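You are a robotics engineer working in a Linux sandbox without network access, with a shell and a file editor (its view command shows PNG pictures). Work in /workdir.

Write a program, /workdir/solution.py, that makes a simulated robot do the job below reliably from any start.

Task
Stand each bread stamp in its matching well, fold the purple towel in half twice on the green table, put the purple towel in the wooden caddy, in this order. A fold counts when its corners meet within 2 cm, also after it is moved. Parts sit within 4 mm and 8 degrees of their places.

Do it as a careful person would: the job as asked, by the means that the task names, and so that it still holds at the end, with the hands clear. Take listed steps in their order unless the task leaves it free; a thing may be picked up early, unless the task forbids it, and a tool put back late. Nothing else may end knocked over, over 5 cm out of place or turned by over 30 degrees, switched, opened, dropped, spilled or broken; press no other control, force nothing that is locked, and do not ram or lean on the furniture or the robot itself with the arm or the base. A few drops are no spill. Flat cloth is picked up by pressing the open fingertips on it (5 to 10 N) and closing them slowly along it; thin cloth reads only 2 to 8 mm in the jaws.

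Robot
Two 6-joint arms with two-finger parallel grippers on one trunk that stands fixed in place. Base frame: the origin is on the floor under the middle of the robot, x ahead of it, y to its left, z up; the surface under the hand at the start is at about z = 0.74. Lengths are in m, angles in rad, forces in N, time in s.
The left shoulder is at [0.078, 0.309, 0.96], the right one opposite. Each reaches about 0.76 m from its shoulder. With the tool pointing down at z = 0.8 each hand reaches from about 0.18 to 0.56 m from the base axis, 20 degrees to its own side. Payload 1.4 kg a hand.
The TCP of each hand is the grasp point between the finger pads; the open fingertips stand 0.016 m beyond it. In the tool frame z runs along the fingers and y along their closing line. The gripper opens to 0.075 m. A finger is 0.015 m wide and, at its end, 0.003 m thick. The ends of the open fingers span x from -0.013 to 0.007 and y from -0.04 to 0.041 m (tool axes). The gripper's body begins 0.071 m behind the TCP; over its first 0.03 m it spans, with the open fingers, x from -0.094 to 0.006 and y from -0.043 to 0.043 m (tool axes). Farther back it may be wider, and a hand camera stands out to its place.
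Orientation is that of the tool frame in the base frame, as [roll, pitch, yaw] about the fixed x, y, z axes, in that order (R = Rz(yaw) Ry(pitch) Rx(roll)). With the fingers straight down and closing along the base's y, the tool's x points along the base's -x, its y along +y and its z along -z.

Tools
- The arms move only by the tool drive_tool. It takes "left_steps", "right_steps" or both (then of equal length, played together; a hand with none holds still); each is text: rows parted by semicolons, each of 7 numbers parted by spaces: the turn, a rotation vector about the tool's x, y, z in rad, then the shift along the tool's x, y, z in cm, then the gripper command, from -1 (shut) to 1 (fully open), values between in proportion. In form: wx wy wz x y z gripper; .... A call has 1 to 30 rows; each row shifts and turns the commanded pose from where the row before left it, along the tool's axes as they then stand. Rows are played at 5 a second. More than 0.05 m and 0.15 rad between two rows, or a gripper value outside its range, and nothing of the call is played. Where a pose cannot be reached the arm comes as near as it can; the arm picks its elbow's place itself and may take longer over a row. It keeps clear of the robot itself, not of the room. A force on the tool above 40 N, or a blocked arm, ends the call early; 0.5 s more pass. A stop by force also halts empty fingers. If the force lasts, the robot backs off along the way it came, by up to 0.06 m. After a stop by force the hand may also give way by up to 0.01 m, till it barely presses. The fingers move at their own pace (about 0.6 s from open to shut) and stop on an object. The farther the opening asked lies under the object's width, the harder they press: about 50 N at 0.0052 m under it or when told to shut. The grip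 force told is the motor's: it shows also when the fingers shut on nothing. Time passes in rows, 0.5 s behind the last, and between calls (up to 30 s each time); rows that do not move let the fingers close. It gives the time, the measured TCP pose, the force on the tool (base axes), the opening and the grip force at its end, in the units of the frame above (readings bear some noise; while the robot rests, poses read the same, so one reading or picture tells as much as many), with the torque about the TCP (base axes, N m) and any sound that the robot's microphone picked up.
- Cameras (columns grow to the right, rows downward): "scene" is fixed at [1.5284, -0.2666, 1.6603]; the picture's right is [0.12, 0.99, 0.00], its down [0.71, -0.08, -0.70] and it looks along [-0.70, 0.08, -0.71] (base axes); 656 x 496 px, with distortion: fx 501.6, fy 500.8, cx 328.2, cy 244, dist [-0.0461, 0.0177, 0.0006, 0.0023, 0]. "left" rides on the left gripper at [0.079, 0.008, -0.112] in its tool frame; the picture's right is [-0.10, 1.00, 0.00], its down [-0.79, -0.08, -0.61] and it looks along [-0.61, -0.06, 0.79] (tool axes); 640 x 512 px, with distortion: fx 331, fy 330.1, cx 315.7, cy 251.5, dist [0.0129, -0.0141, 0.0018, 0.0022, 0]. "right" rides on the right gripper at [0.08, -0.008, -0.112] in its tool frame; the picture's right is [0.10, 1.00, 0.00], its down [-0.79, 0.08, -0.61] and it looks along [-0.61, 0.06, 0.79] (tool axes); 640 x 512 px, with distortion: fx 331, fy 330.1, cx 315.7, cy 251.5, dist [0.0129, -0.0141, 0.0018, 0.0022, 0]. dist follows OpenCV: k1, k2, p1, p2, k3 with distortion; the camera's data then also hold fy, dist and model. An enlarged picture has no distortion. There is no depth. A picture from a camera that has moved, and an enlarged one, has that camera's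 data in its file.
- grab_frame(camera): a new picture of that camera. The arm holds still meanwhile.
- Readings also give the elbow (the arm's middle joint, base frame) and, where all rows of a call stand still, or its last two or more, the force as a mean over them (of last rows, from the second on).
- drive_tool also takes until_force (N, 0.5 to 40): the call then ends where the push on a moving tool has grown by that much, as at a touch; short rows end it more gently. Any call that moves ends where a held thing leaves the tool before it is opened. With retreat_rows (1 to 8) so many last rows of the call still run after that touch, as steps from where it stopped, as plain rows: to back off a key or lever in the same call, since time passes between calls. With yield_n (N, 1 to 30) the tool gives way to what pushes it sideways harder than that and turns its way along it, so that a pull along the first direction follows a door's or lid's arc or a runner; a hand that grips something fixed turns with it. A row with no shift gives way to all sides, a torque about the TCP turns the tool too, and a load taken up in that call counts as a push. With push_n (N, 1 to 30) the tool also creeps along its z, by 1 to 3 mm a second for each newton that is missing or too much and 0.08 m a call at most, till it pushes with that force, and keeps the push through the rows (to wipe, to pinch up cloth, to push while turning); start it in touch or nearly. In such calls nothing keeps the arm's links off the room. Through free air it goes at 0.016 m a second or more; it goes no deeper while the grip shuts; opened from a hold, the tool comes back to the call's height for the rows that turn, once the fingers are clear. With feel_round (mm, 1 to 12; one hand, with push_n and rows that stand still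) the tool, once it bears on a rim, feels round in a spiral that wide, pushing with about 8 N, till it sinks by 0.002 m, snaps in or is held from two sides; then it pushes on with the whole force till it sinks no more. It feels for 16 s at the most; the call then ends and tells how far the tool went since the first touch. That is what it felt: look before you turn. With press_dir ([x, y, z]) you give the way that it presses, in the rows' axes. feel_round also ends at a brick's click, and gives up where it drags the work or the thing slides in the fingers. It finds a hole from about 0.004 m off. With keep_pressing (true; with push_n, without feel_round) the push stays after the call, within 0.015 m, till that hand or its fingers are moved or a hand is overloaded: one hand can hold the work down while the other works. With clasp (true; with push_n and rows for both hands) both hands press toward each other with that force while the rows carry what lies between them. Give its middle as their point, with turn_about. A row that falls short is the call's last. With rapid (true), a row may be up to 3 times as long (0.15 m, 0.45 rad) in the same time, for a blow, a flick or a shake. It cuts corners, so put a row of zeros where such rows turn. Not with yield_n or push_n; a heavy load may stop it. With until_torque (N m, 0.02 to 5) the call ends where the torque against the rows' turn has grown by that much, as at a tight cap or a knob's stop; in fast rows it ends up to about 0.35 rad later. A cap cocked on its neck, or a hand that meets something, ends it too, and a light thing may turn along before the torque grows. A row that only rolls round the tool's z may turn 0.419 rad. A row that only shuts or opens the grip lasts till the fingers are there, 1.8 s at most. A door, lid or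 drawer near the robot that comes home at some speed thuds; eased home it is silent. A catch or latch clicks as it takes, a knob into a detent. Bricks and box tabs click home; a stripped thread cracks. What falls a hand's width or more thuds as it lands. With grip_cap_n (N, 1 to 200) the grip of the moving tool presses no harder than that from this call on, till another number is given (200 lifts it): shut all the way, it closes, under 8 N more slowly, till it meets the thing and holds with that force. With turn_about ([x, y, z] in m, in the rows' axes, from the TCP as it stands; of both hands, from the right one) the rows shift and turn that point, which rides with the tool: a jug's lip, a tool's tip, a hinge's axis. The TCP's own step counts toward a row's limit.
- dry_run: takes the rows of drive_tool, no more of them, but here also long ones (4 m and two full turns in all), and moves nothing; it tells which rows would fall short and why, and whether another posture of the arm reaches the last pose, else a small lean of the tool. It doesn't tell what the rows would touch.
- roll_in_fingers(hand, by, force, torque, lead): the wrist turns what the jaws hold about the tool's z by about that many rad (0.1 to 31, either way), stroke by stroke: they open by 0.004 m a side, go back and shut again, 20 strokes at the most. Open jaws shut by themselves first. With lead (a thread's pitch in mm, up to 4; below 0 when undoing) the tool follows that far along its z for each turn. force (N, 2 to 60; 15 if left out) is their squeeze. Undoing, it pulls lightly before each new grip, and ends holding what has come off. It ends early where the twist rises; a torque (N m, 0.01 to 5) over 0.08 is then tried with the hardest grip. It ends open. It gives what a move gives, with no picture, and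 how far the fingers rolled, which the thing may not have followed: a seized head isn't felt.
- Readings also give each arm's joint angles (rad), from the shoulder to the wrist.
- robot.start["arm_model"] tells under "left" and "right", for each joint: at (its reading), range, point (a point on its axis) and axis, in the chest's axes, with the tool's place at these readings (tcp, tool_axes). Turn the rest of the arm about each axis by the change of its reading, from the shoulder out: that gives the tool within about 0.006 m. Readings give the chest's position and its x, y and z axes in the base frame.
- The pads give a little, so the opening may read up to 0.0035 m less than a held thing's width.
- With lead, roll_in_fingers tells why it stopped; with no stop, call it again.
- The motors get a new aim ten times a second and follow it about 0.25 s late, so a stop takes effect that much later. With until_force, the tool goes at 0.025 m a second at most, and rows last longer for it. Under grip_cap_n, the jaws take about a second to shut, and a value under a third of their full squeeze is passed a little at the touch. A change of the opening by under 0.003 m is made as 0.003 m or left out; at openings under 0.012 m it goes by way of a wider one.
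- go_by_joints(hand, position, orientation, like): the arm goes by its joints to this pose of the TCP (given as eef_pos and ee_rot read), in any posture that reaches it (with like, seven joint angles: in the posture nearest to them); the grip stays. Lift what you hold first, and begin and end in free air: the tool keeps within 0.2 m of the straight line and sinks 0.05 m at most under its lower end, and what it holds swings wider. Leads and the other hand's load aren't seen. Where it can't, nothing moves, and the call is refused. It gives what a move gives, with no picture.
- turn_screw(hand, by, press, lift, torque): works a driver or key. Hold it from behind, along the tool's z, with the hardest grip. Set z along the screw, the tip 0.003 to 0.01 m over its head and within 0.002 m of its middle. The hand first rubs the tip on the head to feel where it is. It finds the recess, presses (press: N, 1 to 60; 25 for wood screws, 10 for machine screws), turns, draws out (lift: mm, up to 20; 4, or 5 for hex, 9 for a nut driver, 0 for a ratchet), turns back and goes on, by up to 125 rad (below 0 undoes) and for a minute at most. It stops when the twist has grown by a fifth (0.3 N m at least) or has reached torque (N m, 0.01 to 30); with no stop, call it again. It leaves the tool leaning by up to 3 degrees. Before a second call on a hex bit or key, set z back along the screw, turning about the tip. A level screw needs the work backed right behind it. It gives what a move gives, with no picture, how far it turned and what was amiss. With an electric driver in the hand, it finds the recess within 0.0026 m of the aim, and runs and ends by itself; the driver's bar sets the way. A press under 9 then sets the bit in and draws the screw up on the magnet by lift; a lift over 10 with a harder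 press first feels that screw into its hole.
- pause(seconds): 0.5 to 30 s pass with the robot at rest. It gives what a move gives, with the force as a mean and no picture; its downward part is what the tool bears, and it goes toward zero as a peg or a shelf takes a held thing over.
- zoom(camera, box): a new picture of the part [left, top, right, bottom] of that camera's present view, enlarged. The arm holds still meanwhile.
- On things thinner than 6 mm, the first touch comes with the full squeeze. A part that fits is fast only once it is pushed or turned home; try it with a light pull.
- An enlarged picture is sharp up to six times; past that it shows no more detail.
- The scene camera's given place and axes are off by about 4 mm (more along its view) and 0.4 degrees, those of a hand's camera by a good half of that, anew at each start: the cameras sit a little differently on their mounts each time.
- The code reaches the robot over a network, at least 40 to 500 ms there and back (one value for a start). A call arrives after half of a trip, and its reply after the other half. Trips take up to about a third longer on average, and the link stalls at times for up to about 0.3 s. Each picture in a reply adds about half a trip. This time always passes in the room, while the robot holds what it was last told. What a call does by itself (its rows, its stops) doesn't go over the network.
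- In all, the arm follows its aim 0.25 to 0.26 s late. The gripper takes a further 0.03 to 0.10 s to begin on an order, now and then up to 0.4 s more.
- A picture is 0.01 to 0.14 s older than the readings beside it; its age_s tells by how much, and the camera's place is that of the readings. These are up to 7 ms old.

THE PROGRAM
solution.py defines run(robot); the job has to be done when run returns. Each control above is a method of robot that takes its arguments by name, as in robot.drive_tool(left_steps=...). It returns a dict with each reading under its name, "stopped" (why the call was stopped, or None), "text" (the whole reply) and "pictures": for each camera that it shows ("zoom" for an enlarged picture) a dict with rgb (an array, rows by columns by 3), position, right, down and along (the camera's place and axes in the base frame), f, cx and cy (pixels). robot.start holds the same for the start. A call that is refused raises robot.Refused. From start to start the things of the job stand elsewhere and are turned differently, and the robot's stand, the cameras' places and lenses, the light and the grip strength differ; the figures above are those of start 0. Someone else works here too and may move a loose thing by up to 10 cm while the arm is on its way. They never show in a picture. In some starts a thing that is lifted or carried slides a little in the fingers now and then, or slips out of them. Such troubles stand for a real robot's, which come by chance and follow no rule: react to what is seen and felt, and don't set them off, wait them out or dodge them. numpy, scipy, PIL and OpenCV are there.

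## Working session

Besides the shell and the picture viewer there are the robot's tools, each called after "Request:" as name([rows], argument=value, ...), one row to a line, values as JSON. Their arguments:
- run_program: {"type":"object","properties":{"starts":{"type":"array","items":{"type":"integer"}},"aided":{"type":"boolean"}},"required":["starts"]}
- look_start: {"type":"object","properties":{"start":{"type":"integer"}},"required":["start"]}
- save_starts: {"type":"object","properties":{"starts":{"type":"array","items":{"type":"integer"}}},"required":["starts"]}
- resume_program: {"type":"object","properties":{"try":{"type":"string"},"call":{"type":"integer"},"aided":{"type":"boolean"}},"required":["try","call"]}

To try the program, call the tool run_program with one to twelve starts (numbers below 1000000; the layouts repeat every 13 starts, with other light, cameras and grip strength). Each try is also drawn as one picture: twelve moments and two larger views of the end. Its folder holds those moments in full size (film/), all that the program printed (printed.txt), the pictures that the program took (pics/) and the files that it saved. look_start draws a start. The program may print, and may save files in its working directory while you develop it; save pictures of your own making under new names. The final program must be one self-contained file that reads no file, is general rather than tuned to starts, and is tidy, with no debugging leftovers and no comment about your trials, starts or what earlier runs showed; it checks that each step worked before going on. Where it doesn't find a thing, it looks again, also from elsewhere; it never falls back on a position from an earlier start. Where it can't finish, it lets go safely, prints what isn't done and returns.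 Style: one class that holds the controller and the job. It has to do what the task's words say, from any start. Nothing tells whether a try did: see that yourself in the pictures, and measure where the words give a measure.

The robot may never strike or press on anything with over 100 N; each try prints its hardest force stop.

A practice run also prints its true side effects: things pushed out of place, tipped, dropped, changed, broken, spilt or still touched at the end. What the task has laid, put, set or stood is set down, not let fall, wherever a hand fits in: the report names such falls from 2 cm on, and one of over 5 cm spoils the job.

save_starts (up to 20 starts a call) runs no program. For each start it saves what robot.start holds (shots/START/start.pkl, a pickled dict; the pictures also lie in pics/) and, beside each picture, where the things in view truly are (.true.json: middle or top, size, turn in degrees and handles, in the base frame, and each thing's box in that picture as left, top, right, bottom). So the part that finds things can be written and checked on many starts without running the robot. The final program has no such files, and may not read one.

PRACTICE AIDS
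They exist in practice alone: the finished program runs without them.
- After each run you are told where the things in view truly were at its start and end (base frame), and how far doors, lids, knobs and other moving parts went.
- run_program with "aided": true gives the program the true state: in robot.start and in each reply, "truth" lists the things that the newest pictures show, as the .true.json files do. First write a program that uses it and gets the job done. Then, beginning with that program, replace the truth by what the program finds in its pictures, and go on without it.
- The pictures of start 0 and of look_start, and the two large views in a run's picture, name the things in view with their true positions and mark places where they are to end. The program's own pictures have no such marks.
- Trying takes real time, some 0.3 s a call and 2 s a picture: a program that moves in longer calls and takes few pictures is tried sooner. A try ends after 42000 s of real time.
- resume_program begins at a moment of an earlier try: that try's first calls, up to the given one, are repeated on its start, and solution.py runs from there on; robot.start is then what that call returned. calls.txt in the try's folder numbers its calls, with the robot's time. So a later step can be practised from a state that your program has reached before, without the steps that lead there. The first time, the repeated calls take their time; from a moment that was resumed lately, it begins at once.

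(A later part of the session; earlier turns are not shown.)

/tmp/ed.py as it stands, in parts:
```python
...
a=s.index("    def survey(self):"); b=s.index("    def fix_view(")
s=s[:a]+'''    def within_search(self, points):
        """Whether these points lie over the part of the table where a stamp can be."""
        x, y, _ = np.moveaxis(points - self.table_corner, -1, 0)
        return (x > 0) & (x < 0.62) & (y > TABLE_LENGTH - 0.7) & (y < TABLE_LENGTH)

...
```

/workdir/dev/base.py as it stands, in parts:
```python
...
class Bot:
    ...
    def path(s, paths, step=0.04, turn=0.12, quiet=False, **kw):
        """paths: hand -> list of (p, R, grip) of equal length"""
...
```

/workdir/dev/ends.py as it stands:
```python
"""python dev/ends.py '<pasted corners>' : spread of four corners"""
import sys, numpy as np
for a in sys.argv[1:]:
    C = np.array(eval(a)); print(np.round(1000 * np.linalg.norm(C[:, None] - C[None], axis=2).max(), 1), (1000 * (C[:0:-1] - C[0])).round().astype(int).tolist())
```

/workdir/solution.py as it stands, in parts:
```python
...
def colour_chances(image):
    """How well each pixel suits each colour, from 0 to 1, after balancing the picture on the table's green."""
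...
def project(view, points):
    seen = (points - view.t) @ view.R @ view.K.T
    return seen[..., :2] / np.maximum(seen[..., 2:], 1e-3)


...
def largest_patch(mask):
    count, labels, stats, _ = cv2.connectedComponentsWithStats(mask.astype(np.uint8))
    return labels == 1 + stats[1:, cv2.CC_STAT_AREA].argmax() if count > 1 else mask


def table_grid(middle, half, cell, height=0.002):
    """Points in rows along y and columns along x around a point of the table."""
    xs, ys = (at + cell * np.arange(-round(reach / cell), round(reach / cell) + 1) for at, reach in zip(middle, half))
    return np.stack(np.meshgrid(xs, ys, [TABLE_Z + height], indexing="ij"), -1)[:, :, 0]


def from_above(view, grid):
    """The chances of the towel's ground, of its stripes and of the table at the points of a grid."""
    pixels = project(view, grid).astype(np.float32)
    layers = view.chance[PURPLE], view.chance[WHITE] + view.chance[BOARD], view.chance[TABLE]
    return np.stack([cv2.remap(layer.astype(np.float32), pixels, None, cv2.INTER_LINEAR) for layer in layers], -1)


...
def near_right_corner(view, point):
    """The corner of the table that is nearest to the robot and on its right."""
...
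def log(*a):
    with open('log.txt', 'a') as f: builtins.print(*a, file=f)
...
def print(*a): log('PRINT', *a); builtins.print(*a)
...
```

Request:
run_program(starts=[1073,1074,1075,1076,1077,1078])

```text
start 1073: the program ran to its end; ended at 419 s after 230 calls; force stops 0; side effects: none; picture: runs/207_start1073/film.png
truly, at the start (base frame, m): wooden caddy middle [0.471, 0.199, 0.755], turned 89.0 degrees; smallest bread stamp middle [0.487, 0.4, 0.796], turned 90.0 degrees; small bread stamp middle [0.663, 0.519, 0.755], turned -4.0 degrees; medium bread stamp middle [0.356, 0.4, 0.796], turned 90.0 degrees; large bread stamp middle [0.426, 0.4, 0.796], turned 90.0 degrees; largest bread stamp middle [0.554, 0.4, 0.796], turned 90.0 degrees; purple towel middle [0.444, -0.341, 0.739], its own corners [[0.546, -0.075, 0.741], [0.242, -0.151, 0.726], [0.344, -0.547, 0.679], [0.651, -0.525, 0.741]], 98% lying open; green table top [0.67, 0.07, 0.74], turned 90.0 degrees; wooden caddy top [0.47, 0.163, 0.748], turned 89.0 degrees; stamp board middle [0.49, 0.4, 0.745], turned 90.0 degrees
truly, at the end (base frame, m): wooden caddy middle [0.471, 0.199, 0.755], turned 89.0 degrees; smallest bread stamp middle [0.589, 0.298, 0.794], turned 41.0 degrees; small bread stamp middle [0.542, 0.299, 0.794], turned -142.0 degrees; medium bread stamp middle [0.491, 0.299, 0.794], turned 90.0 degrees; large bread stamp middle [0.434, 0.301, 0.794], turned 90.0 degrees; largest bread stamp middle [0.37, 0.302, 0.794], turned 110.0 degrees; purple towel middle [0.467, 0.163, 0.752], its own corners [[0.364, 0.089, 0.749], [0.361, 0.082, 0.751], [0.355, 0.091, 0.752], [0.356, 0.087, 0.753]], 26% lying open; green table top [0.67, 0.07, 0.74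], turned 90.0 degrees; wooden caddy top [0.47, 0.163, 0.748], turned 89.0 degrees; stamp board middle [0.49, 0.4, 0.745], turned 90.0 degrees
truly, parts that move: iron heat dial turns from 0 (shut) to 270 (open) degrees: 0 at the start, 0 to 0 on the way, 0 at the end; noodle machine crank turns from 0 (shut) to 360 (open) degrees: -0 at the start, -0 to -0 on the way, -0 at the end
Looking again: the small stamp did not stay as it was set.
Done.

start 1074: the program ran to its end; ended at 782 s after 201 calls; force stops 0; side effects: none; picture: runs/207_start1074/film.png
truly, at the start (base frame, m): wooden caddy middle [0.47, 0.19, 0.755], turned 90.0 degrees; smallest bread stamp middle [0.512, 0.374, 0.796], turned 83.0 degrees; small bread stamp middle [0.646, 0.4, 0.796], turned 55.0 degrees; medium bread stamp middle [0.35, 0.445, 0.796], turned -168.0 degrees; large bread stamp middle [0.456, 0.434, 0.796], turned 77.0 degrees; largest bread stamp middle [0.564, 0.435, 0.796], turned 93.0 degrees; purple towel middle [0.44, -0.336, 0.739], its own corners [[0.599, -0.099, 0.741], [0.282, -0.105, 0.742], [0.288, -0.546, 0.711], [0.603, -0.549, 0.717]], 99% lying open; green table top [0.67, 0.07, 0.74], turned 90.0 degrees; wooden caddy top [0.47, 0.154, 0.748], turned 90.0 degrees; stamp board middle [0.498, 0.409, 0.745], turned 88.0 degrees
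truly, at the end (base frame, m): wooden caddy middle [0.47, 0.19, 0.755], turned 90.0 degrees; smallest bread stamp middle [0.512, 0.374, 0.796], turned 83.0 degrees; small bread stamp middle [0.54, 0.291, 0.794], turned 5.0 degrees; medium bread stamp middle [0.35, 0.445, 0.796], turned -168.0 degrees; large bread stamp middle [0.456, 0.434, 0.796], turned 77.0 degrees; largest bread stamp middle [0.564, 0.435, 0.796], turned 93.0 degrees; purple towel middle [0.44, -0.336, 0.739], its own corners [[0.599, -0.099, 0.741], [0.282, -0.105, 0.742], [0.288, -0.546, 0.711], [0.603, -0.549, 0.717]], 99% lying open; green table top [0.67, 0.07, 0.74], turned 90.0 degrees; wooden caddy top [0.47, 0.154, 0.748], turned 90.0 degrees; stamp board middle [0.498, 0.409, 0.745], turned 88.0 degrees
Looking again: there is no way to take the large stamp.
Stopped: not every stamp stands in its well.
Looking again: there is no way to take the large stamp.
Looking again: there is no way to take the large stamp.
Looking again: there is no way to take the large stamp.
Stopped: not every stamp stands in its well.
Stopped: not every stamp stands in its well.
Not done: standing the stamps in their wells, the towel's first fold, the towel's second fold, putting the towel in the caddy, the last check of the stamps.

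start 1075: the program ran to its end; ended at 404 s after 214 calls; force stops 0; side effects: none; picture: runs/207_start1075/film.png
truly, at the start (base frame, m): wooden caddy middle [0.52, 0.19, 0.755], turned 90.0 degrees; smallest bread stamp middle [0.471, 0.505, 0.754], turned -179.0 degrees; small bread stamp middle [0.665, 0.386, 0.796], turned -93.0 degrees; medium bread stamp middle [0.406, 0.4, 0.796], turned 90.0 degrees; large bread stamp middle [0.482, 0.37, 0.796], turned 176.0 degrees; largest bread stamp middle [0.574, 0.397, 0.796], turned -87.0 degrees; purple towel middle [0.511, -0.349, 0.738], its own corners [[0.709, -0.145, 0.741], [0.397, -0.094, 0.742], [0.321, -0.546, 0.73], [0.633, -0.539, 0.675]], 96% lying open; green table top [0.72, 0.07, 0.74], turned 90.0 degrees; wooden caddy top [0.52, 0.154, 0.748], turned 90.0 degrees; stamp board middle [0.54, 0.4, 0.745], turned 90.0 degrees
truly, at the end (base frame, m): wooden caddy middle [0.52, 0.19, 0.755], turned 90.0 degrees; smallest bread stamp middle [0.636, 0.291, 0.794], turned 148.0 degrees; small bread stamp middle [0.589, 0.291, 0.794], turned -72.0 degrees; medium bread stamp middle [0.538, 0.29, 0.794], turned 71.0 degrees; large bread stamp middle [0.481, 0.292, 0.794], turned 166.0 degrees; largest bread stamp middle [0.417, 0.291, 0.794], turned -147.0 degrees; purple towel middle [0.514, 0.152, 0.752], its own corners [[0.41, 0.074, 0.749], [0.408, 0.068, 0.751], [0.406, 0.076, 0.751], [0.409, 0.073, 0.755]], 26% lying open; green table top [0.72, 0.07, 0.74], turned 90.0 degrees; wooden caddy top [0.52, 0.154, 0.748], turned 90.0 degrees; stamp board middle [0.54, 0.4, 0.745], turned 90.0 degrees
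truly, parts that move: noodle machine crank turns from 0 (shut) to 360 (open) degrees: -0 at the start, -0 to -0 on the way, -0 at the end
Done.

start 1076: the program ran to its end; ended at 401 s after 217 calls; force stops 0; side effects: none; picture: runs/207_start1076/film.png
truly, at the start (base frame, m): wooden caddy middle [0.52, 0.19, 0.755], turned 90.0 degrees; smallest bread stamp middle [0.746, 0.449, 0.754], turned -86.0 degrees; small bread stamp middle [0.683, 0.369, 0.796], turned -169.0 degrees; medium bread stamp middle [0.367, 0.536, 0.757], turned -117.0 degrees; large bread stamp middle [0.476, 0.4, 0.796], turned 90.0 degrees; largest bread stamp middle [0.589, 0.459, 0.792], turned 58.0 degrees; purple towel middle [0.505, -0.321, 0.74], its own corners [[0.63, -0.064, 0.741], [0.316, -0.112, 0.742], [0.384, -0.554, 0.713], [0.697, -0.521, 0.741]], 100% lying open; green table top [0.72, 0.07, 0.74], turned 90.0 degrees; wooden caddy top [0.52, 0.154, 0.748], turned 90.0 degrees; stamp board middle [0.54, 0.4, 0.745], turned 90.0 degrees
truly, at the end (base frame, m): wooden caddy middle [0.52, 0.19, 0.755], turned 90.0 degrees; smallest bread stamp middle [0.636, 0.291, 0.794], turned -63.0 degrees; small bread stamp middle [0.59, 0.291, 0.794], turned -149.0 degrees; medium bread stamp middle [0.539, 0.292, 0.794], turned 77.0 degrees; large bread stamp middle [0.481, 0.291, 0.794], turned 71.0 degrees; largest bread stamp middle [0.416, 0.29, 0.794], turned 59.0 degrees; purple towel middle [0.522, 0.154, 0.752], its own corners [[0.418, 0.078, 0.749], [0.416, 0.072, 0.751], [0.412, 0.082, 0.752], [0.416, 0.075, 0.754]], 27% lying open; green table top [0.72, 0.07, 0.74], turned 90.0 degrees; wooden caddy top [0.52, 0.154, 0.748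], turned 90.0 degrees; stamp board middle [0.536, 0.4, 0.745], turned 90.0 degrees
truly, parts that move: iron heat dial turns from 0 (shut) to 270 (open) degrees: 0 at the start, 0 to 0 on the way, 0 at the end; noodle machine crank turns from 0 (shut) to 360 (open) degrees: -0 at the start, -0 to -0 on the way, -0 at the end
Done.

start 1077: the program ran to its end; ended at 431 s after 222 calls; force stops 0; side effects: none; picture: runs/207_start1077/film.png
truly, at the start (base frame, m): wooden caddy middle [0.52, 0.19, 0.755], turned 90.0 degrees; smallest bread stamp middle [0.531, 0.396, 0.796], turned 90.0 degrees; small bread stamp middle [0.66, 0.511, 0.756], turned -175.0 degrees; medium bread stamp middle [0.385, 0.414, 0.796], turned -115.0 degrees; large bread stamp middle [0.47, 0.396, 0.796], turned 90.0 degrees; largest bread stamp middle [0.593, 0.375, 0.796], turned -87.0 degrees; purple towel middle [0.48, -0.318, 0.74], its own corners [[0.659, -0.096, 0.741], [0.343, -0.072, 0.742], [0.307, -0.532, 0.741], [0.622, -0.553, 0.73]], 100% lying open; green table top [0.72, 0.07, 0.74], turned 90.0 degrees; wooden caddy top [0.52, 0.154, 0.748], turned 90.0 degrees; stamp board middle [0.534, 0.396, 0.745], turned 90.0 degrees
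truly, at the end (base frame, m): wooden caddy middle [0.52, 0.19, 0.755], turned 90.0 degrees; smallest bread stamp middle [0.636, 0.292, 0.794], turned 113.0 degrees; small bread stamp middle [0.59, 0.292, 0.794], turned 89.0 degrees; medium bread stamp middle [0.539, 0.291, 0.794], turned -165.0 degrees; large bread stamp middle [0.481, 0.291, 0.794], turned 70.0 degrees; largest bread stamp middle [0.416, 0.291, 0.794], turned -147.0 degrees; purple towel middle [0.521, 0.15, 0.752], its own corners [[0.417, 0.075, 0.749], [0.416, 0.068, 0.751], [0.409, 0.078, 0.752], [0.413, 0.071, 0.754]], 27% lying open; green table top [0.72, 0.07, 0.74], turned 90.0 degrees; wooden caddy top [0.52, 0.154, 0.748], turned 90.0 degrees; stamp board middle [0.534, 0.396, 0.745], turned 90.0 degrees
truly, parts that move: iron heat dial turns from 0 (shut) to 270 (open) degrees: 0 at the start, 0 to 0 on the way, 0 at the end; noodle machine crank turns from 0 (shut) to 360 (open) degrees: -0 at the start, -0 to -0 on the way, -0 at the end
Looking again: a hand was stopped: stopped in row 1 (left hand): the held thing left the tool; the commanded pose is now the measured one.
Done.

start 1078: the program ran to its end; ended at 424 s after 229 calls; force stops 0; side effects: none; picture: runs/207_start1078/film.png
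truly, at the start (base frame, m): wooden caddy middle [0.47, 0.14, 0.755], turned 90.0 degrees; smallest bread stamp middle [0.495, 0.346, 0.796], turned 87.0 degrees; small bread stamp middle [0.657, 0.445, 0.755], turned -15.0 degrees; medium bread stamp middle [0.348, 0.49, 0.757], turned 4.0 degrees; large bread stamp middle [0.435, 0.384, 0.796], turned 110.0 degrees; largest bread stamp middle [0.57, 0.37, 0.796], turned 2.0 degrees; purple towel middle [0.466, -0.408, 0.737], its own corners [[0.58, -0.149, 0.741], [0.269, -0.211, 0.742], [0.357, -0.593, 0.663], [0.666, -0.597, 0.728]], 94% lying open; green table top [0.67, 0.02, 0.74], turned 90.0 degrees; wooden caddy top [0.47, 0.104, 0.748], turned 90.0 degrees; stamp board middle [0.498, 0.346, 0.745], turned 87.0 degrees
truly, at the end (base frame, m): wooden caddy middle [0.47, 0.14, 0.755], turned 90.0 degrees; smallest bread stamp middle [0.586, 0.24, 0.794], turned 68.0 degrees; small bread stamp middle [0.54, 0.241, 0.794], turned -51.0 degrees; medium bread stamp middle [0.489, 0.241, 0.794], turned 141.0 degrees; large bread stamp middle [0.432, 0.241, 0.794], turned 70.0 degrees; largest bread stamp middle [0.366, 0.241, 0.794], turned 27.0 degrees; purple towel middle [0.463, 0.109, 0.752], its own corners [[0.357, 0.032, 0.749], [0.357, 0.023, 0.751], [0.356, 0.034, 0.752], [0.358, 0.031, 0.755]], 27% lying open; green table top [0.67, 0.02, 0.74], turned 90.0 degrees; wooden caddy top [0.47, 0.104, 0.748], turned 90.0 degrees; stamp board middle [0.499, 0.346, 0.745], turned 87.0 degrees
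truly, parts that move: iron heat dial turns from 0 (shut) to 270 (open) degrees: 0 at the start, 0 to 0 on the way, 0 at the end; noodle machine crank turns from 0 (shut) to 360 (open) degrees: -0 at the start, -0 to -0 on the way, -0 at the end
Looking again: a hand was stopped: stopped in row 2 (left hand): the held thing left the tool; the commanded pose is now the measured one.
Done.
```

```bash
cd /workdir; python dev/ends.py '[[0.364, 0.089, 0.749], [0.361, 0.082, 0.751], [0.355, 0.091, 0.752], [0.356, 0.087, 0.753]]' '[[0.41, 0.074, 0.749], [0.408, 0.068, 0.751], [0.406, 0.076, 0.751], [0.409, 0.073, 0.755]]' '[[0.418, 0.078, 0.749], [0.416, 0.072, 0.751], [0.412, 0.082, 0.752], [0.416, 0.075, 0.754]]' '[[0.417, 0.075, 0.749], [0.416, 0.068, 0.751], [0.409, 0.078, 0.752], [0.413, 0.071, 0.754]]' '[[0.357, 0.032, 0.749], [0.357, 0.023, 0.751], [0.356, 0.034, 0.752], [0.358, 0.031, 0.755]]'; head -70 runs/207_start1074/log.txt | cut -c1-200
```

```text
10.9 [[-8, -2, 4], [-9, 2, 3], [-3, -7, 2]]
8.2 [[-1, -1, 6], [-4, 2, 2], [-2, -6, 2]]
10.8 [[-2, -3, 5], [-6, 4, 3], [-2, -6, 2]]
12.2 [[-4, -4, 5], [-8, 3, 3], [-1, -7, 2]]
11.1 [[1, -1, 6], [-1, 2, 3], [0, -9, 2]]
===== calibrate 0 t 0.0 real 0
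  note #20 caddy_share 0.8476 moved [ 0.0001 -0.      0.    ] shift [ 0 -2] score 0.8094000220298767
CAL [0.472  0.1903 0.74  ] 0.0017608360451430267 [ 0.6178 -0.531   0.74  ] chi 0.39
===== stand_stamps 21 t 41.5 real 251
  note #23 caddy_share 0.8801 moved [-0.     -0.0001  0.    ] shift [0 0] score 0.7807000279426575
  note #25 caddy 0.9457 count 697 values [ 0.0064 -0.0001 -0.0006  0.0001  0.0014  0.0015]
  note #25 kind 0 score 0 seated 0.0001 off [-0.0007  0.004   0.0026]
  note #25 kind 4 score 0 seated 0.0 off [0.0026 0.0023 0.0007]
  note #25 kind 3 score 0.2576 seated 0.0025 off [-0.0022  0.0016 -0.0002]
  note #25 kind 2 score 0.0 seated 0.0023 off [-0.0008 -0.0019 -0.0013]
  note #25 kind 1 score 0.1923 seated 0.0011 off [-0.0003 -0.0024 -0.0005]
  note #27 caddy 0.8988 count 382 values [ 0.0028 -0.0035 -0.0041 -0.0006  0.0003 -0.0007]
  note #27 kind 0 score 0 seated 0.0001 off [-0.0007  0.004   0.0026]
  note #27 kind 4 score 0 seated 0.0 off [0.0027 0.0014 0.0016]
  note #27 kind 3 score 1.0448 seated 0.0022 off [-0.0005  0.001   0.0013]
  note #27 kind 2 score 0.0011 seated 0.0071 off [-0.0004  0.0012 -0.0021]
  note #27 kind 1 score 0.0482 seated 0.0023 off [ 0.0002  0.0005 -0.0033]
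  note #29 caddy 0.9268 count 266 values [ 0.0073 -0.0017 -0.0073 -0.0009  0.0008 -0.0003]
  note #29 kind 0 score 0 seated 0.0001 off [-0.0007  0.004   0.0026]
  note #29 kind 4 score 0 seated 0.0 off [0.0038 0.0001 0.0024]
  note #29 kind 2 score 0.0004 seated 0.0046 off [-0.0005  0.0007 -0.001 ]
  note #29 kind 1 score 0.0482 seated 0.0038 off [-0.0003  0.0004 -0.0031]
  note #31 caddy 0.9276 count 692 values [ 0.0046 -0.0009  0.0004  0.0003  0.001   0.0014]
  note #31 kind 0 score 0 seated 0.0005 off [-0.      0.0044  0.0027]
  note #31 kind 4 score 0.0008 seated 0.0 off [0.0025 0.0004 0.0052]
  note #31 kind 2 score 0.0002 seated 0.0081 off [-0.0005 -0.     -0.0027]
  note #31 kind 1 score 0.0482 seated 0.0051 off [-0.0001  0.0002 -0.0032]
  note #33 caddy 0.9237 count 484 values [ 0.0016 -0.0018 -0.0014 -0.0012 -0.0002  0.0003]
  note #33 kind 0 score 0 seated 0.0004 off [-0.0002  0.0041  0.0032]
  note #33 kind 4 score 0.0004 seated 0.0 off [0.0026 0.0001 0.005 ]
  note #33 kind 2 score 0.0 seated 0.0075 off [-0.0006  0.0003 -0.0028]
  note #33 kind 1 score 0.0414 seated 0.0047 off [-0.0015 -0.0007 -0.0027]
TAKE #33 3 cost 0.15 0.066 az 4 tilt 31
  note #33 routes 1 lack -0.006
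  note #35 seen 0.9619 count 101 shift [ 0.0033 -0.0027 -0.0001] way [-0.0101 -0.0016  0.9999] novel 1.6495000123977661
  note #40 held 0.6533 first 0.6533 count 98
  note #40 routes 1 lack -0.006
  note #42 held 0.6 first 0.6 count 84
  note #42 caddy 0.7855 count 487 values [ 0.0049  0.0044 -0.0033 -0.0001  0.0017  0.0001]
  note #42 fix [ 0.0014 -0.0047 -0.0092] spin [-0.0034  0.0113  0.0019]
  note #46 over [-0.0002  0.0003 -0.0009]
  note #48 caddy 0.8103 count 504 values [ 0.0045 -0.001  -0.0014  0.0005 -0.0004 -0.0004]
  note #48 left 0.8846 count 92 values [-0.0014  0.0011  0.0001 -0.0204 -0.0198 -0.0004] well [-0.0004  0.      0.0001]
  note #51 caddy_share 0.8789 moved [-0.     -0.0002  0.    ] shift [0 0] score 0.7628999948501587
  note #53 caddy 0.9332 count 643 values [ 0.0073  0.0014 -0.0005  0.0003  0.0018  0.0014]
  note #53 kind 0 score 0 seated 0.0001 off [-0.0008  0.0045  0.0025]
  note #53 kind 4 score 0 seated 0.0 off [0.0046 0.0041 0.0012]
  note #53 kind 3 score 0.0018 seated 0.0545 off [-0.0001  0.0004 -0.0007]
  note #53 kind 2 score 0.0 seated 0.0022 off [-0.0005 -0.0019 -0.0014]
  note #53 kind 1 score 0.1793 seated 0.0012 off [-0.0002 -0.0012 -0.002 ]
  note #55 caddy 1.0 count 13 values [ 0.0092 -0.0073  0.0012  0.0008 -0.      0.0002]
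  note #55 kind 0 score 0 seated 0.0001 off [-0.0008  0.0045  0.0025]
  note #55 kind 4 score 0 seated 0.0 off [0.0046 0.0041 0.0012]
  note #55 kind 3 score 0.0018 seated 0.0545 off [-0.0001  0.0004 -0.0007]
  note #55 kind 2 score 0.0 seated 0.0022 off [-0.0005 -0.0019 -0.0014]
  note #55 kind 1 score 0.0821 seated 0.0012 off [-0.0002 -0.0012 -0.002 ]
  note #57 caddy 0.0 count 0 values [ 0. -0.  0.  0.  0.  0.]
  note #57 kind 0 score 0 seated 0.0001 off [-0.0008  0.0045  0.0025]
  note #57 kind 4 score 0 seated 0.0 off [0.0046 0.0041 0.0012]
  note #57 kind 3 score 0.0108 seated 0.0545 off [-0.0001  0.0004 -0.0007]
  note #57 kind 2 score 0.0 seated 0.0022 off [-0.0005 -0.0019 -0.0014]
  note #57 kind 1 score 0.0553 seated 0.0012 off [-0.0002 -0.0012 -0.002 ]
  note #59 caddy 0.9104 count 650 values [ 0.0042 -0.0029  0.0033 -0.0004  0.0002  0.001 ]
  note #59 kind 0 score 0 seated 0.0004 off [0.     0.005  0.0019]
  note #59 kind 4 score 0 seated 0.0 off [0.0027 0.0045 0.0007]
  note #59 kind 3 score 0.0108 seated 0.078 off [ 0.0004  0.0005 -0.0007]
  note #59 kind 2 score 0.0028 seated 0.0044 off [-0.0015 -0.0009 -0.0024]
  note #59 kind 1 score 0.0553 seated 0.0021 off [-0.0004 -0.0001 -0.0041]
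  note #61 caddy 0.937 count 446 values [ 0.0019 -0.0023 -0.0015 -0.0013 -0.0004  0.0004]
  note #61 kind 0 score 0 seated 0.0005 off [0.0001 0.0029 0.0042]
```

View /workdir/runs/207_start1074/film.png

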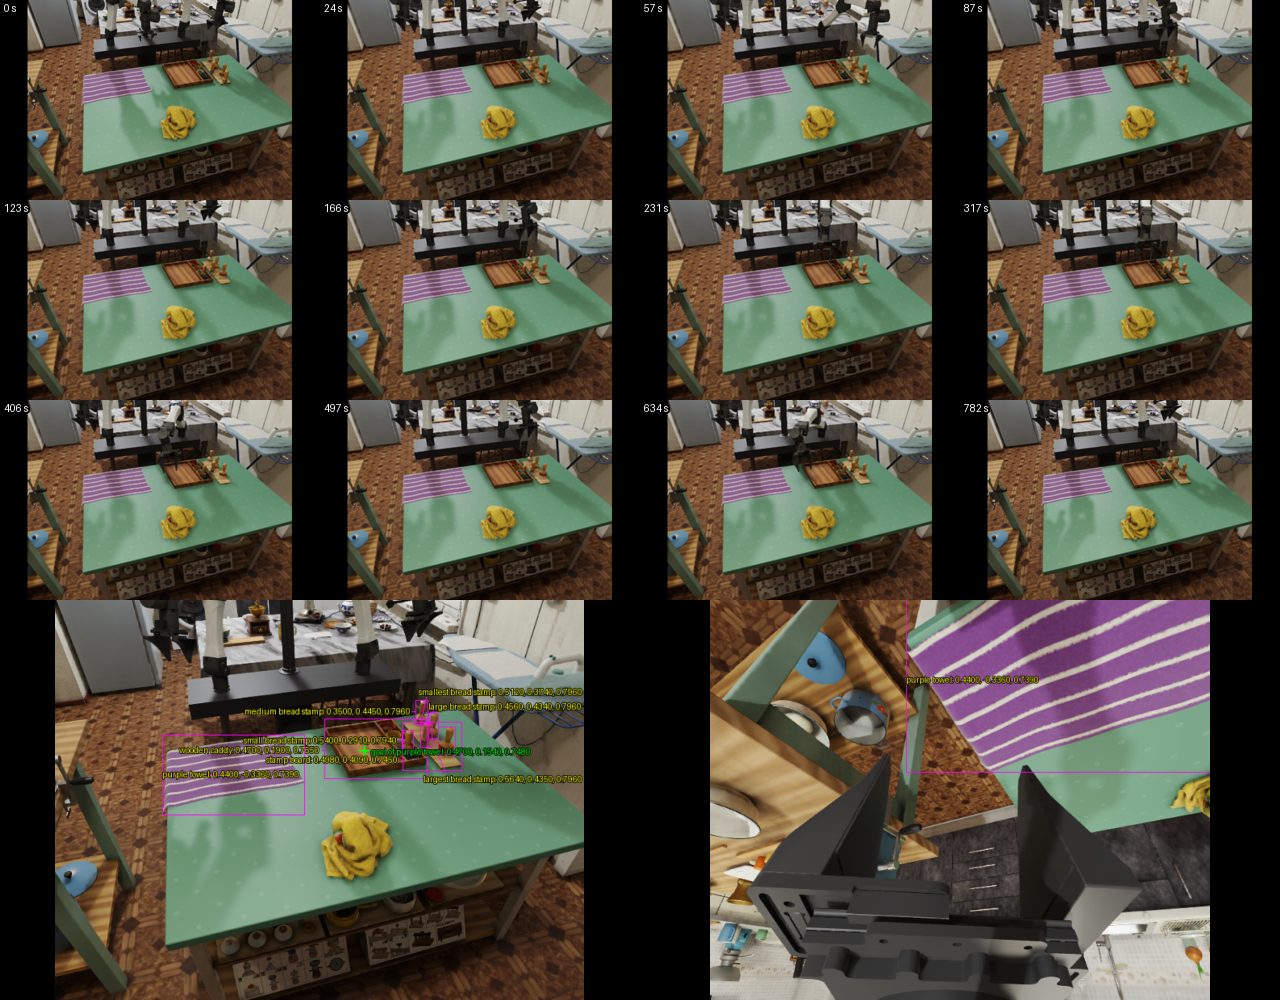

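```bash
cd /workdir/dev; ls | tr '\n' ' '; cat > corner3.py <<'EOF'
import sys, glob, pickle, re, numpy as np, cv2
sys.path.insert(0, '/workdir')
from solution import *
def load(p):
    D = pickle.load(open(p, 'rb')); v = D['view']
    v.image = v.rgb.astype(np.float32); v.chance = colour_chances(v.image); return v, D
v, D = load('../runs/207_start1074/021_scene.view')
grid = table_grid(D['caddy'].t, (0.4, 0.9), 0.002, 0)
seen = from_above(v, grid)
im = cv2.remap(v.rgb, project(v, grid).astype(np.float32), None, cv2.INTER_LINEAR)
top0 = np.uint8(seen[..., 0] + seen[..., 2] > 0.5)
top1 = cv2.morphologyEx(top0, cv2.MORPH_CLOSE, np.ones((9, 1)))
top2 = largest_patch(cv2.morphologyEx(top1, cv2.MORPH_OPEN, np.ones((1, 41)), borderValue=0))
g = lambda m: np.dstack([np.uint8(m) * 255] * 3)
cv2.imwrite('../v/a.png', np.vstack([np.hstack([im, np.uint8(seen * 255)]), np.hstack([g(top1), g(top2)])])[..., ::-1])
print(near_right_corner(v, D['caddy'].t))
EOF
python corner3.py
```

```text
a_head_old.py a_head_v2.py aim.py aim2.py b_job_old.py b_job_v2.py base.py c1.pkl c1.py c2.py c2_new.pkl c2_old.pkl c3.py colours.pkl cv.py data.py draw.py ends.py f1.py f2.py f3.py f4.py f5.py g1.py g2.py hang.py hd1.pkl hd1.py hd2.py held_list.py helds.pkl hv.py k1.py k10.py k11.py k12.py k2.py k3.py k4.py k5.py k6.py k7.py k8.py k9.py kin0.py lib.py log.txt loop.py m1.py m10.py m11.py m2.py m3.py m4.py m5.py m6.py m7.py m8.py m9.py mock.py mont.py n1.py n2.py n3.py p1.py poses.pkl pv.py r5.py r6.py r7.py r8.py r9.py reach2.py s1.py s2.py s3.py s4.py s5.py s6.py s7.py s8.py sb.py sight.pkl stripes.py stv.py sub.py surveys.py sv1.pkl sv1.py sv2.py sv3.py sv4.pkl sv4.py sv5.py sv6.py sv7.py sv8.py t_edge.py tail2.py top.py upchk.py ups.py util.py views.py vis.py vv.py w1.py [ 0.6178 -0.531   0.74  ]
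```

View /workdir/v/a.png

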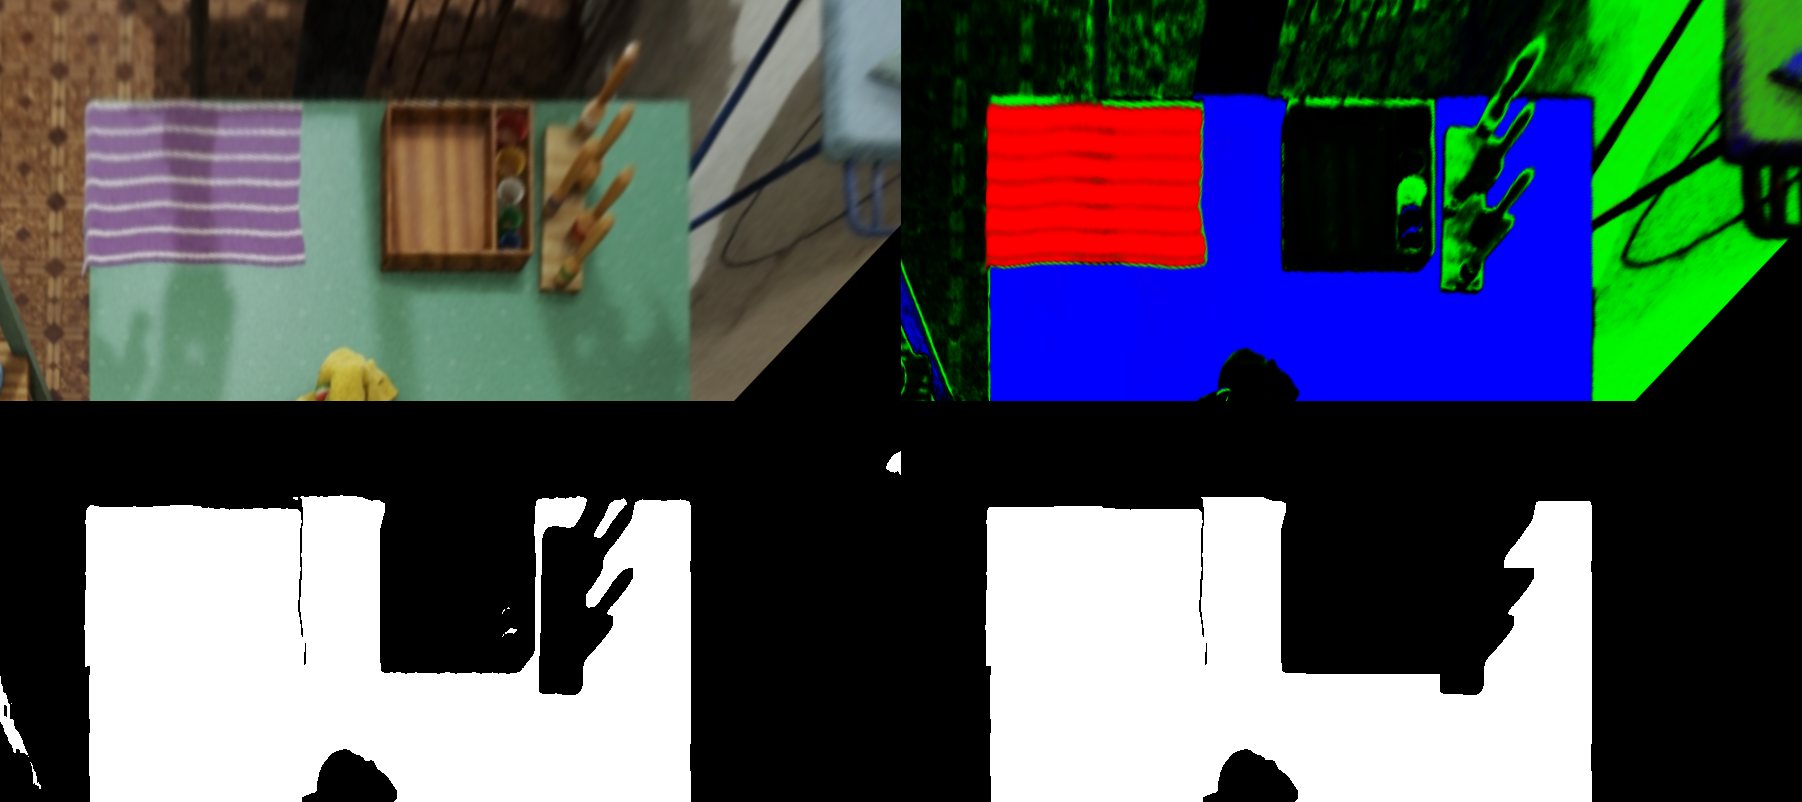

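```bash
cd /workdir/dev; cat > corner4.py <<'EOF'
import sys, glob, pickle, re, os, numpy as np, cv2
sys.path.insert(0, '/workdir')
from solution import *
def load(p):
    D = pickle.load(open(p, 'rb')); v = D['view']
    v.image = v.rgb.astype(np.float32); v.chance = colour_chances(v.image); return v, D
def votes(l):
    out = []
    while len(l) and len(out) < 2:
        alike = abs(l[:, None] - l) < 0.005; i = alike.sum(1).argmax(); out.append((round(l[alike[i]].mean(), 4), int(alike[i].sum()))); l = l[abs(l - l[i]) > 0.012]
    return ' '.join('%.4f(%d)' % o for o in out)
rows = []
for d in sorted(glob.glob('../runs/*_start*')):
    if not os.path.exists(d + '/log.txt'): continue
    t = open(d + '/log.txt').read()
    m = re.search(r'stand_stamps (\d+) t', t)
    p = m and '%s/%03d_scene.view' % (d, int(m[1]))
    if not p or not os.path.exists(p): continue
    v, D = load(p); point = D['caddy'].t
    grid = table_grid(point, (0.4, 0.9), 0.002, 0)
    seen = from_above(v, grid)
    top = cv2.morphologyEx(np.uint8(seen[..., 0] + seen[..., 2] > 0.5), cv2.MORPH_CLOSE, np.ones((9, 1)))
    top = largest_patch(cv2.morphologyEx(top, cv2.MORPH_OPEN, np.ones((1, 41)), borderValue=0))
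    bare = top & (cv2.dilate(seen[..., 0], np.ones((7, 7))) < 0.5)
    near, right = top.argmax(0), top.argmax(1)
    near, right = grid[near[bare[near, range(len(near))]], 0, 0], grid[0, right[bare[range(len(right)), right]], 1]
    s = int(d.split('start')[1])
    rows.append('L%02d %s caddy %.3f %.3f | old %s | near %s | right %s' % (s % 13, d[8:], *point[:2], votes(near), votes(near[near < point[0]]), votes(right[right < point[1] - 0.3])))
print('\n'.join(sorted(rows)))
EOF
python corner4.py
```

```text
L00 116_start13 caddy 0.479 0.096 | old 0.2722(304) 0.3281(44) | near 0.2722(304) 0.3281(44) | right -0.6320(116) -0.6746(9)
L00 157_start1001 caddy 0.478 0.095 | old 0.2685(430) 0.3112(51) | near 0.2685(430) 0.3112(51) | right -0.6355(154) -0.4809(2)
L00 183_start1027 caddy 0.479 0.096 | old 0.2708(444) 0.3140(50) | near 0.2708(444) 0.3140(50) | right -0.6319(147) -0.4079(1)
L00 186_start1040 caddy 0.479 0.096 | old 0.2678(456) 0.4792(46) | near 0.2678(456) 0.2946(7) | right -0.6371(151) -0.4895(5)
L00 189_start1066 caddy 0.478 0.095 | old 0.2689(362) 0.3048(46) | near 0.2689(362) 0.3048(46) | right -0.6336(130) -0.3167(2)
L01 186_start1041 caddy 0.471 0.189 | old 0.2733(600) 0.3037(20) | near 0.2733(600) 0.3037(20) | right -0.5317(127) -0.7108(26)
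L01 195_start1054 caddy 0.470 0.190 | old 0.2688(347) 0.6717(14) | near 0.2688(347) 0.2863(2) | right -0.5299(157) -0.5558(19)
L01 206_start1067 caddy 0.471 0.190 | old 0.2700(347) 0.6506(12) | near 0.2700(347) 0.2900(3) | right -0.5292(163)
L02 135_start1003 caddy 0.473 0.190 | old 0.2732(399) 0.7178(84) | near 0.2732(399) 0.2908(1) | right -0.5302(103) -0.7096(18)
L02 157_start1003 caddy 0.473 0.190 | old 0.2732(399) 0.7174(84) | near 0.2732(399) 0.2907(1) | right -0.5302(101) -0.7098(17)
L02 183_start1029 caddy 0.471 0.191 | old 0.2695(265) 0.4773(65) | near 0.2695(265) | right -0.5297(159)
L02 189_start1042 caddy 0.472 0.191 | old 0.2710(264) 0.4852(66) | near 0.2710(264) | right -0.5277(158)
L02 195_start1055 caddy 0.471 0.191 | old 0.2689(265) 0.4766(62) | near 0.2689(265) | right -0.5281(159)
L02 206_start1068 caddy 0.472 0.191 | old 0.2708(270) 0.4791(65) | near 0.2708(270) | right -0.5285(159)
L03 117_start1004 caddy 0.520 0.240 | old 0.3156(388) 0.6960(5) | near 0.3156(388) 0.3284(2) | right -0.4819(159)
L03 185_start1030 caddy 0.520 0.239 | old 0.3179(422) 0.3575(1) | near 0.3179(422) 0.3575(1) | right -0.4842(158)
L03 189_start1043 caddy 0.520 0.241 | old 0.3214(443) 0.7365(51) | near 0.3214(443) 0.3382(1) | right -0.4779(106) -0.6591(18)
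L03 195_start1056 caddy 0.521 0.241 | old 0.3163(402) 0.3462(6) | near 0.3163(402) 0.3462(6) | right -0.4814(159)
L03 206_start1069 caddy 0.521 0.241 | old 0.3177(402) 0.3347(5) | near 0.3177(402) 0.3347(5) | right -0.4824(160)
L04 135_start1005 caddy 0.474 0.192 | old 0.2706(349) 0.2842(94) | near 0.2706(349) 0.2842(94) | right -0.5270(109) -0.5467(5)
L04 157_start1005 caddy 0.474 0.191 | old 0.2716(405) 0.2851(73) | near 0.2716(405) 0.2851(73) | right -0.5273(116) -0.4405(2)
L04 185_start1031 caddy 0.474 0.191 | old 0.2742(427) 0.3087(9) | near 0.2742(427) 0.3087(9) | right -0.5283(145) -0.4758(3)
L04 189_start1044 caddy 0.475 0.191 | old 0.2772(408) 0.7305(83) | near 0.2772(408) 0.2895(11) | right -0.5266(111) -0.7090(12)
L04 195_start1057 caddy 0.475 0.192 | old 0.2663(172) 0.6199(155) | near 0.2663(172) 0.2824(50) | right -0.5269(121) -0.3198(7)
L04 206_start1070 caddy 0.474 0.191 | old 0.2714(448) 0.6438(5) | near 0.2714(448) 0.2958(3) | right -0.5290(137) -0.4313(3)
L05 135_start1006 caddy 0.521 0.242 | old 0.3201(570) 0.3348(1) | near 0.3201(570) 0.3348(1) | right -0.4779(135) -0.1803(1)
L05 157_start1006 caddy 0.521 0.242 | old 0.3197(555) 0.3320(3) | near 0.3197(555) 0.3320(3) | right -0.4779(136) -0.1804(1)
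L05 183_start1019 caddy 0.521 0.240 | old 0.3201(556) 0.6948(13) | near 0.3201(556) 0.3355(3) | right -0.4796(133) -0.0655(1)
L05 185_start1032 caddy 0.520 0.241 | old 0.3192(453) 0.6944(23) | near 0.3192(453) 0.3324(1) | right -0.4788(132) -0.0932(1)
L05 189_start1045 caddy 0.522 0.238 | old 0.3188(491) 0.3565(13) | near 0.3188(491) 0.3565(13) | right -0.4872(135) -0.2858(1)
L05 195_start1058 caddy 0.521 0.240 | old 0.3186(543) 0.6973(17) | near 0.3186(543) 0.3304(2) | right -0.4818(134) -0.1139(1)
L05 206_start1071 caddy 0.521 0.240 | old 0.3205(337) 0.6655(149) | near 0.3205(337) 0.3343(4) | right -0.4800(136) -0.1022(4)
L06 135_start1007 caddy 0.471 0.140 | old 0.2683(458) 0.5119(47) | near 0.2683(458) 0.2892(4) | right -0.5851(145) -0.4323(2)
L06 183_start1020 caddy 0.471 0.140 | old 0.2713(552) | near 0.2713(552) | right -0.5820(153) -0.4692(3)
L06 185_start1033 caddy 0.471 0.140 | old 0.2713(530) 0.2827(2) | near 0.2713(530) 0.2827(2) | right -0.5820(146) -0.2679(1)
L06 189_start1046 caddy 0.471 0.140 | old 0.2697(452) 0.3414(1) | near 0.2697(452) 0.3414(1) | right -0.5819(144) -0.1699(1)
L06 195_start1059 caddy 0.471 0.140 | old 0.2717(541) 0.7428(69) | near 0.2717(541) 0.3348(1) | right -0.5855(93) -0.7594(13)
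L06 206_start1072 caddy 0.471 0.141 | old 0.2690(523) 0.4654(1) | near 0.2690(523) 0.4654(1) | right -0.5812(144) -0.2292(1)
L07 185_start1034 caddy 0.472 0.199 | old 0.2690(384) 0.6518(8) | near 0.2690(384) 0.2838(6) | right -0.5313(129)
L07 193_start1047 caddy 0.471 0.199 | old 0.2724(502) 0.2890(16) | near 0.2724(502) 0.2890(16) | right -0.5310(81) -0.7013(30)
L07 205_start1060 caddy 0.471 0.199 | old 0.2713(200) 0.6173(144) | near 0.2713(200) 0.4106(3) | right -0.5305(130)
L07 207_start1073 caddy 0.471 0.200 | old 0.2699(467) 0.3108(7) | near 0.2699(467) 0.3108(7) | right -0.5309(133)
L08 185_start1035 caddy 0.473 0.190 | old 0.2697(408) 0.2845(7) | near 0.2697(408) 0.2845(7) | right -0.5345(131) -0.2064(2)
L08 193_start1048 caddy 0.472 0.191 | old 0.2679(459) 0.2904(5) | near 0.2679(459) 0.2904(5) | right -0.5296(131) -0.2896(7)
L08 205_start1061 caddy 0.473 0.190 | old 0.2702(371) 0.3441(4) | near 0.2702(371) 0.3441(4) | right -0.5296(131)
L08 207_start1074 caddy 0.472 0.190 | old 0.6178(154) 0.2680(133) | near 0.2680(133) 0.3640(5) | right -0.5310(133)
L09 186_start1036 caddy 0.523 0.192 | old 0.3206(383) 0.7012(9) | near 0.3206(383) 0.3447(4) | right -0.5255(133) -0.4349(4)
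L09 193_start1049 caddy 0.524 0.190 | old 0.3252(254) 0.6684(153) | near 0.3252(254) 0.3583(1) | right -0.5296(137) -0.4320(4)
L09 205_start1062 caddy 0.524 0.190 | old 0.3216(372) 0.6693(125) | near 0.3216(372) 0.3617(1) | right -0.5318(138) -0.4239(5)
L09 207_start1075 caddy 0.523 0.191 | old 0.3212(533) 0.7009(10) | near 0.3212(533) 0.3389(3) | right -0.5296(136) -0.4419(4)
L10 183_start1024 caddy 0.521 0.190 | old 0.3238(255) 0.6673(124) | near 0.3238(255) 0.3478(45) | right -0.5300(134) -0.3802(1)
L10 186_start1037 caddy 0.521 0.190 | old 0.3222(559) 0.7727(82) | near 0.3222(559) 0.3373(1) | right -0.5322(108) -0.7103(16)
L10 193_start1050 caddy 0.521 0.190 | old 0.3174(392) 0.3496(45) | near 0.3174(392) 0.3496(45) | right -0.5290(134) -0.3807(2)
L10 205_start1063 caddy 0.521 0.191 | old 0.3178(363) 0.3537(47) | near 0.3178(363) 0.3537(47) | right -0.5296(133) -0.3635(1)
L10 207_start1076 caddy 0.521 0.190 | old 0.3211(548) 0.3551(1) | near 0.3211(548) 0.3551(1) | right -0.5318(137) -0.3918(1)
L11 157_start1012 caddy 0.523 0.190 | old 0.3204(174) 0.6694(144) | near 0.3204(174) 0.3634(1) | right -0.5298(117) -0.5467(12)
L11 186_start1038 caddy 0.523 0.190 | old 0.3247(455) 0.7685(82) | near 0.3247(455) 0.3455(1) | right -0.5290(88) -0.7099(17)
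L11 193_start1051 caddy 0.523 0.190 | old 0.3209(410) 0.6983(12) | near 0.3209(410) 0.3947(3) | right -0.5318(147)
L11 205_start1064 caddy 0.524 0.191 | old 0.3207(160) 0.6688(154) | near 0.3207(160) 0.3345(2) | right -0.5288(115) -0.5588(10)
L11 207_start1077 caddy 0.524 0.191 | old 0.3210(181) 0.6702(155) | near 0.3210(181) 0.3963(1) | right -0.5296(114) -0.5493(7)
L12 157_start1013 caddy 0.472 0.140 | old 0.2668(530) 0.2977(1) | near 0.2668(530) 0.2977(1) | right -0.5830(132) -0.4200(2)
L12 183_start1026 caddy 0.472 0.140 | old 0.2677(557) 0.3177(1) | near 0.2677(557) 0.3177(1) | right -0.5826(129) -0.1956(1)
L12 186_start1039 caddy 0.472 0.141 | old 0.2743(628) 0.2894(21) | near 0.2743(628) 0.2894(21) | right -0.5761(79) -0.7589(27)
L12 193_start1052 caddy 0.471 0.141 | old 0.2684(566) 0.3002(2) | near 0.2684(566) 0.3002(2) | right -0.5851(127) -0.2007(3)
L12 205_start1065 caddy 0.471 0.141 | old 0.2718(534) 0.2853(5) | near 0.2718(534) 0.2853(5) | right -0.5889(129) -0.4911(1)
L12 207_start1078 caddy 0.471 0.141 | old 0.2704(508) 0.2829(1) | near 0.2704(508) 0.2829(1) | right -0.5802(131) -0.4085(1)
```

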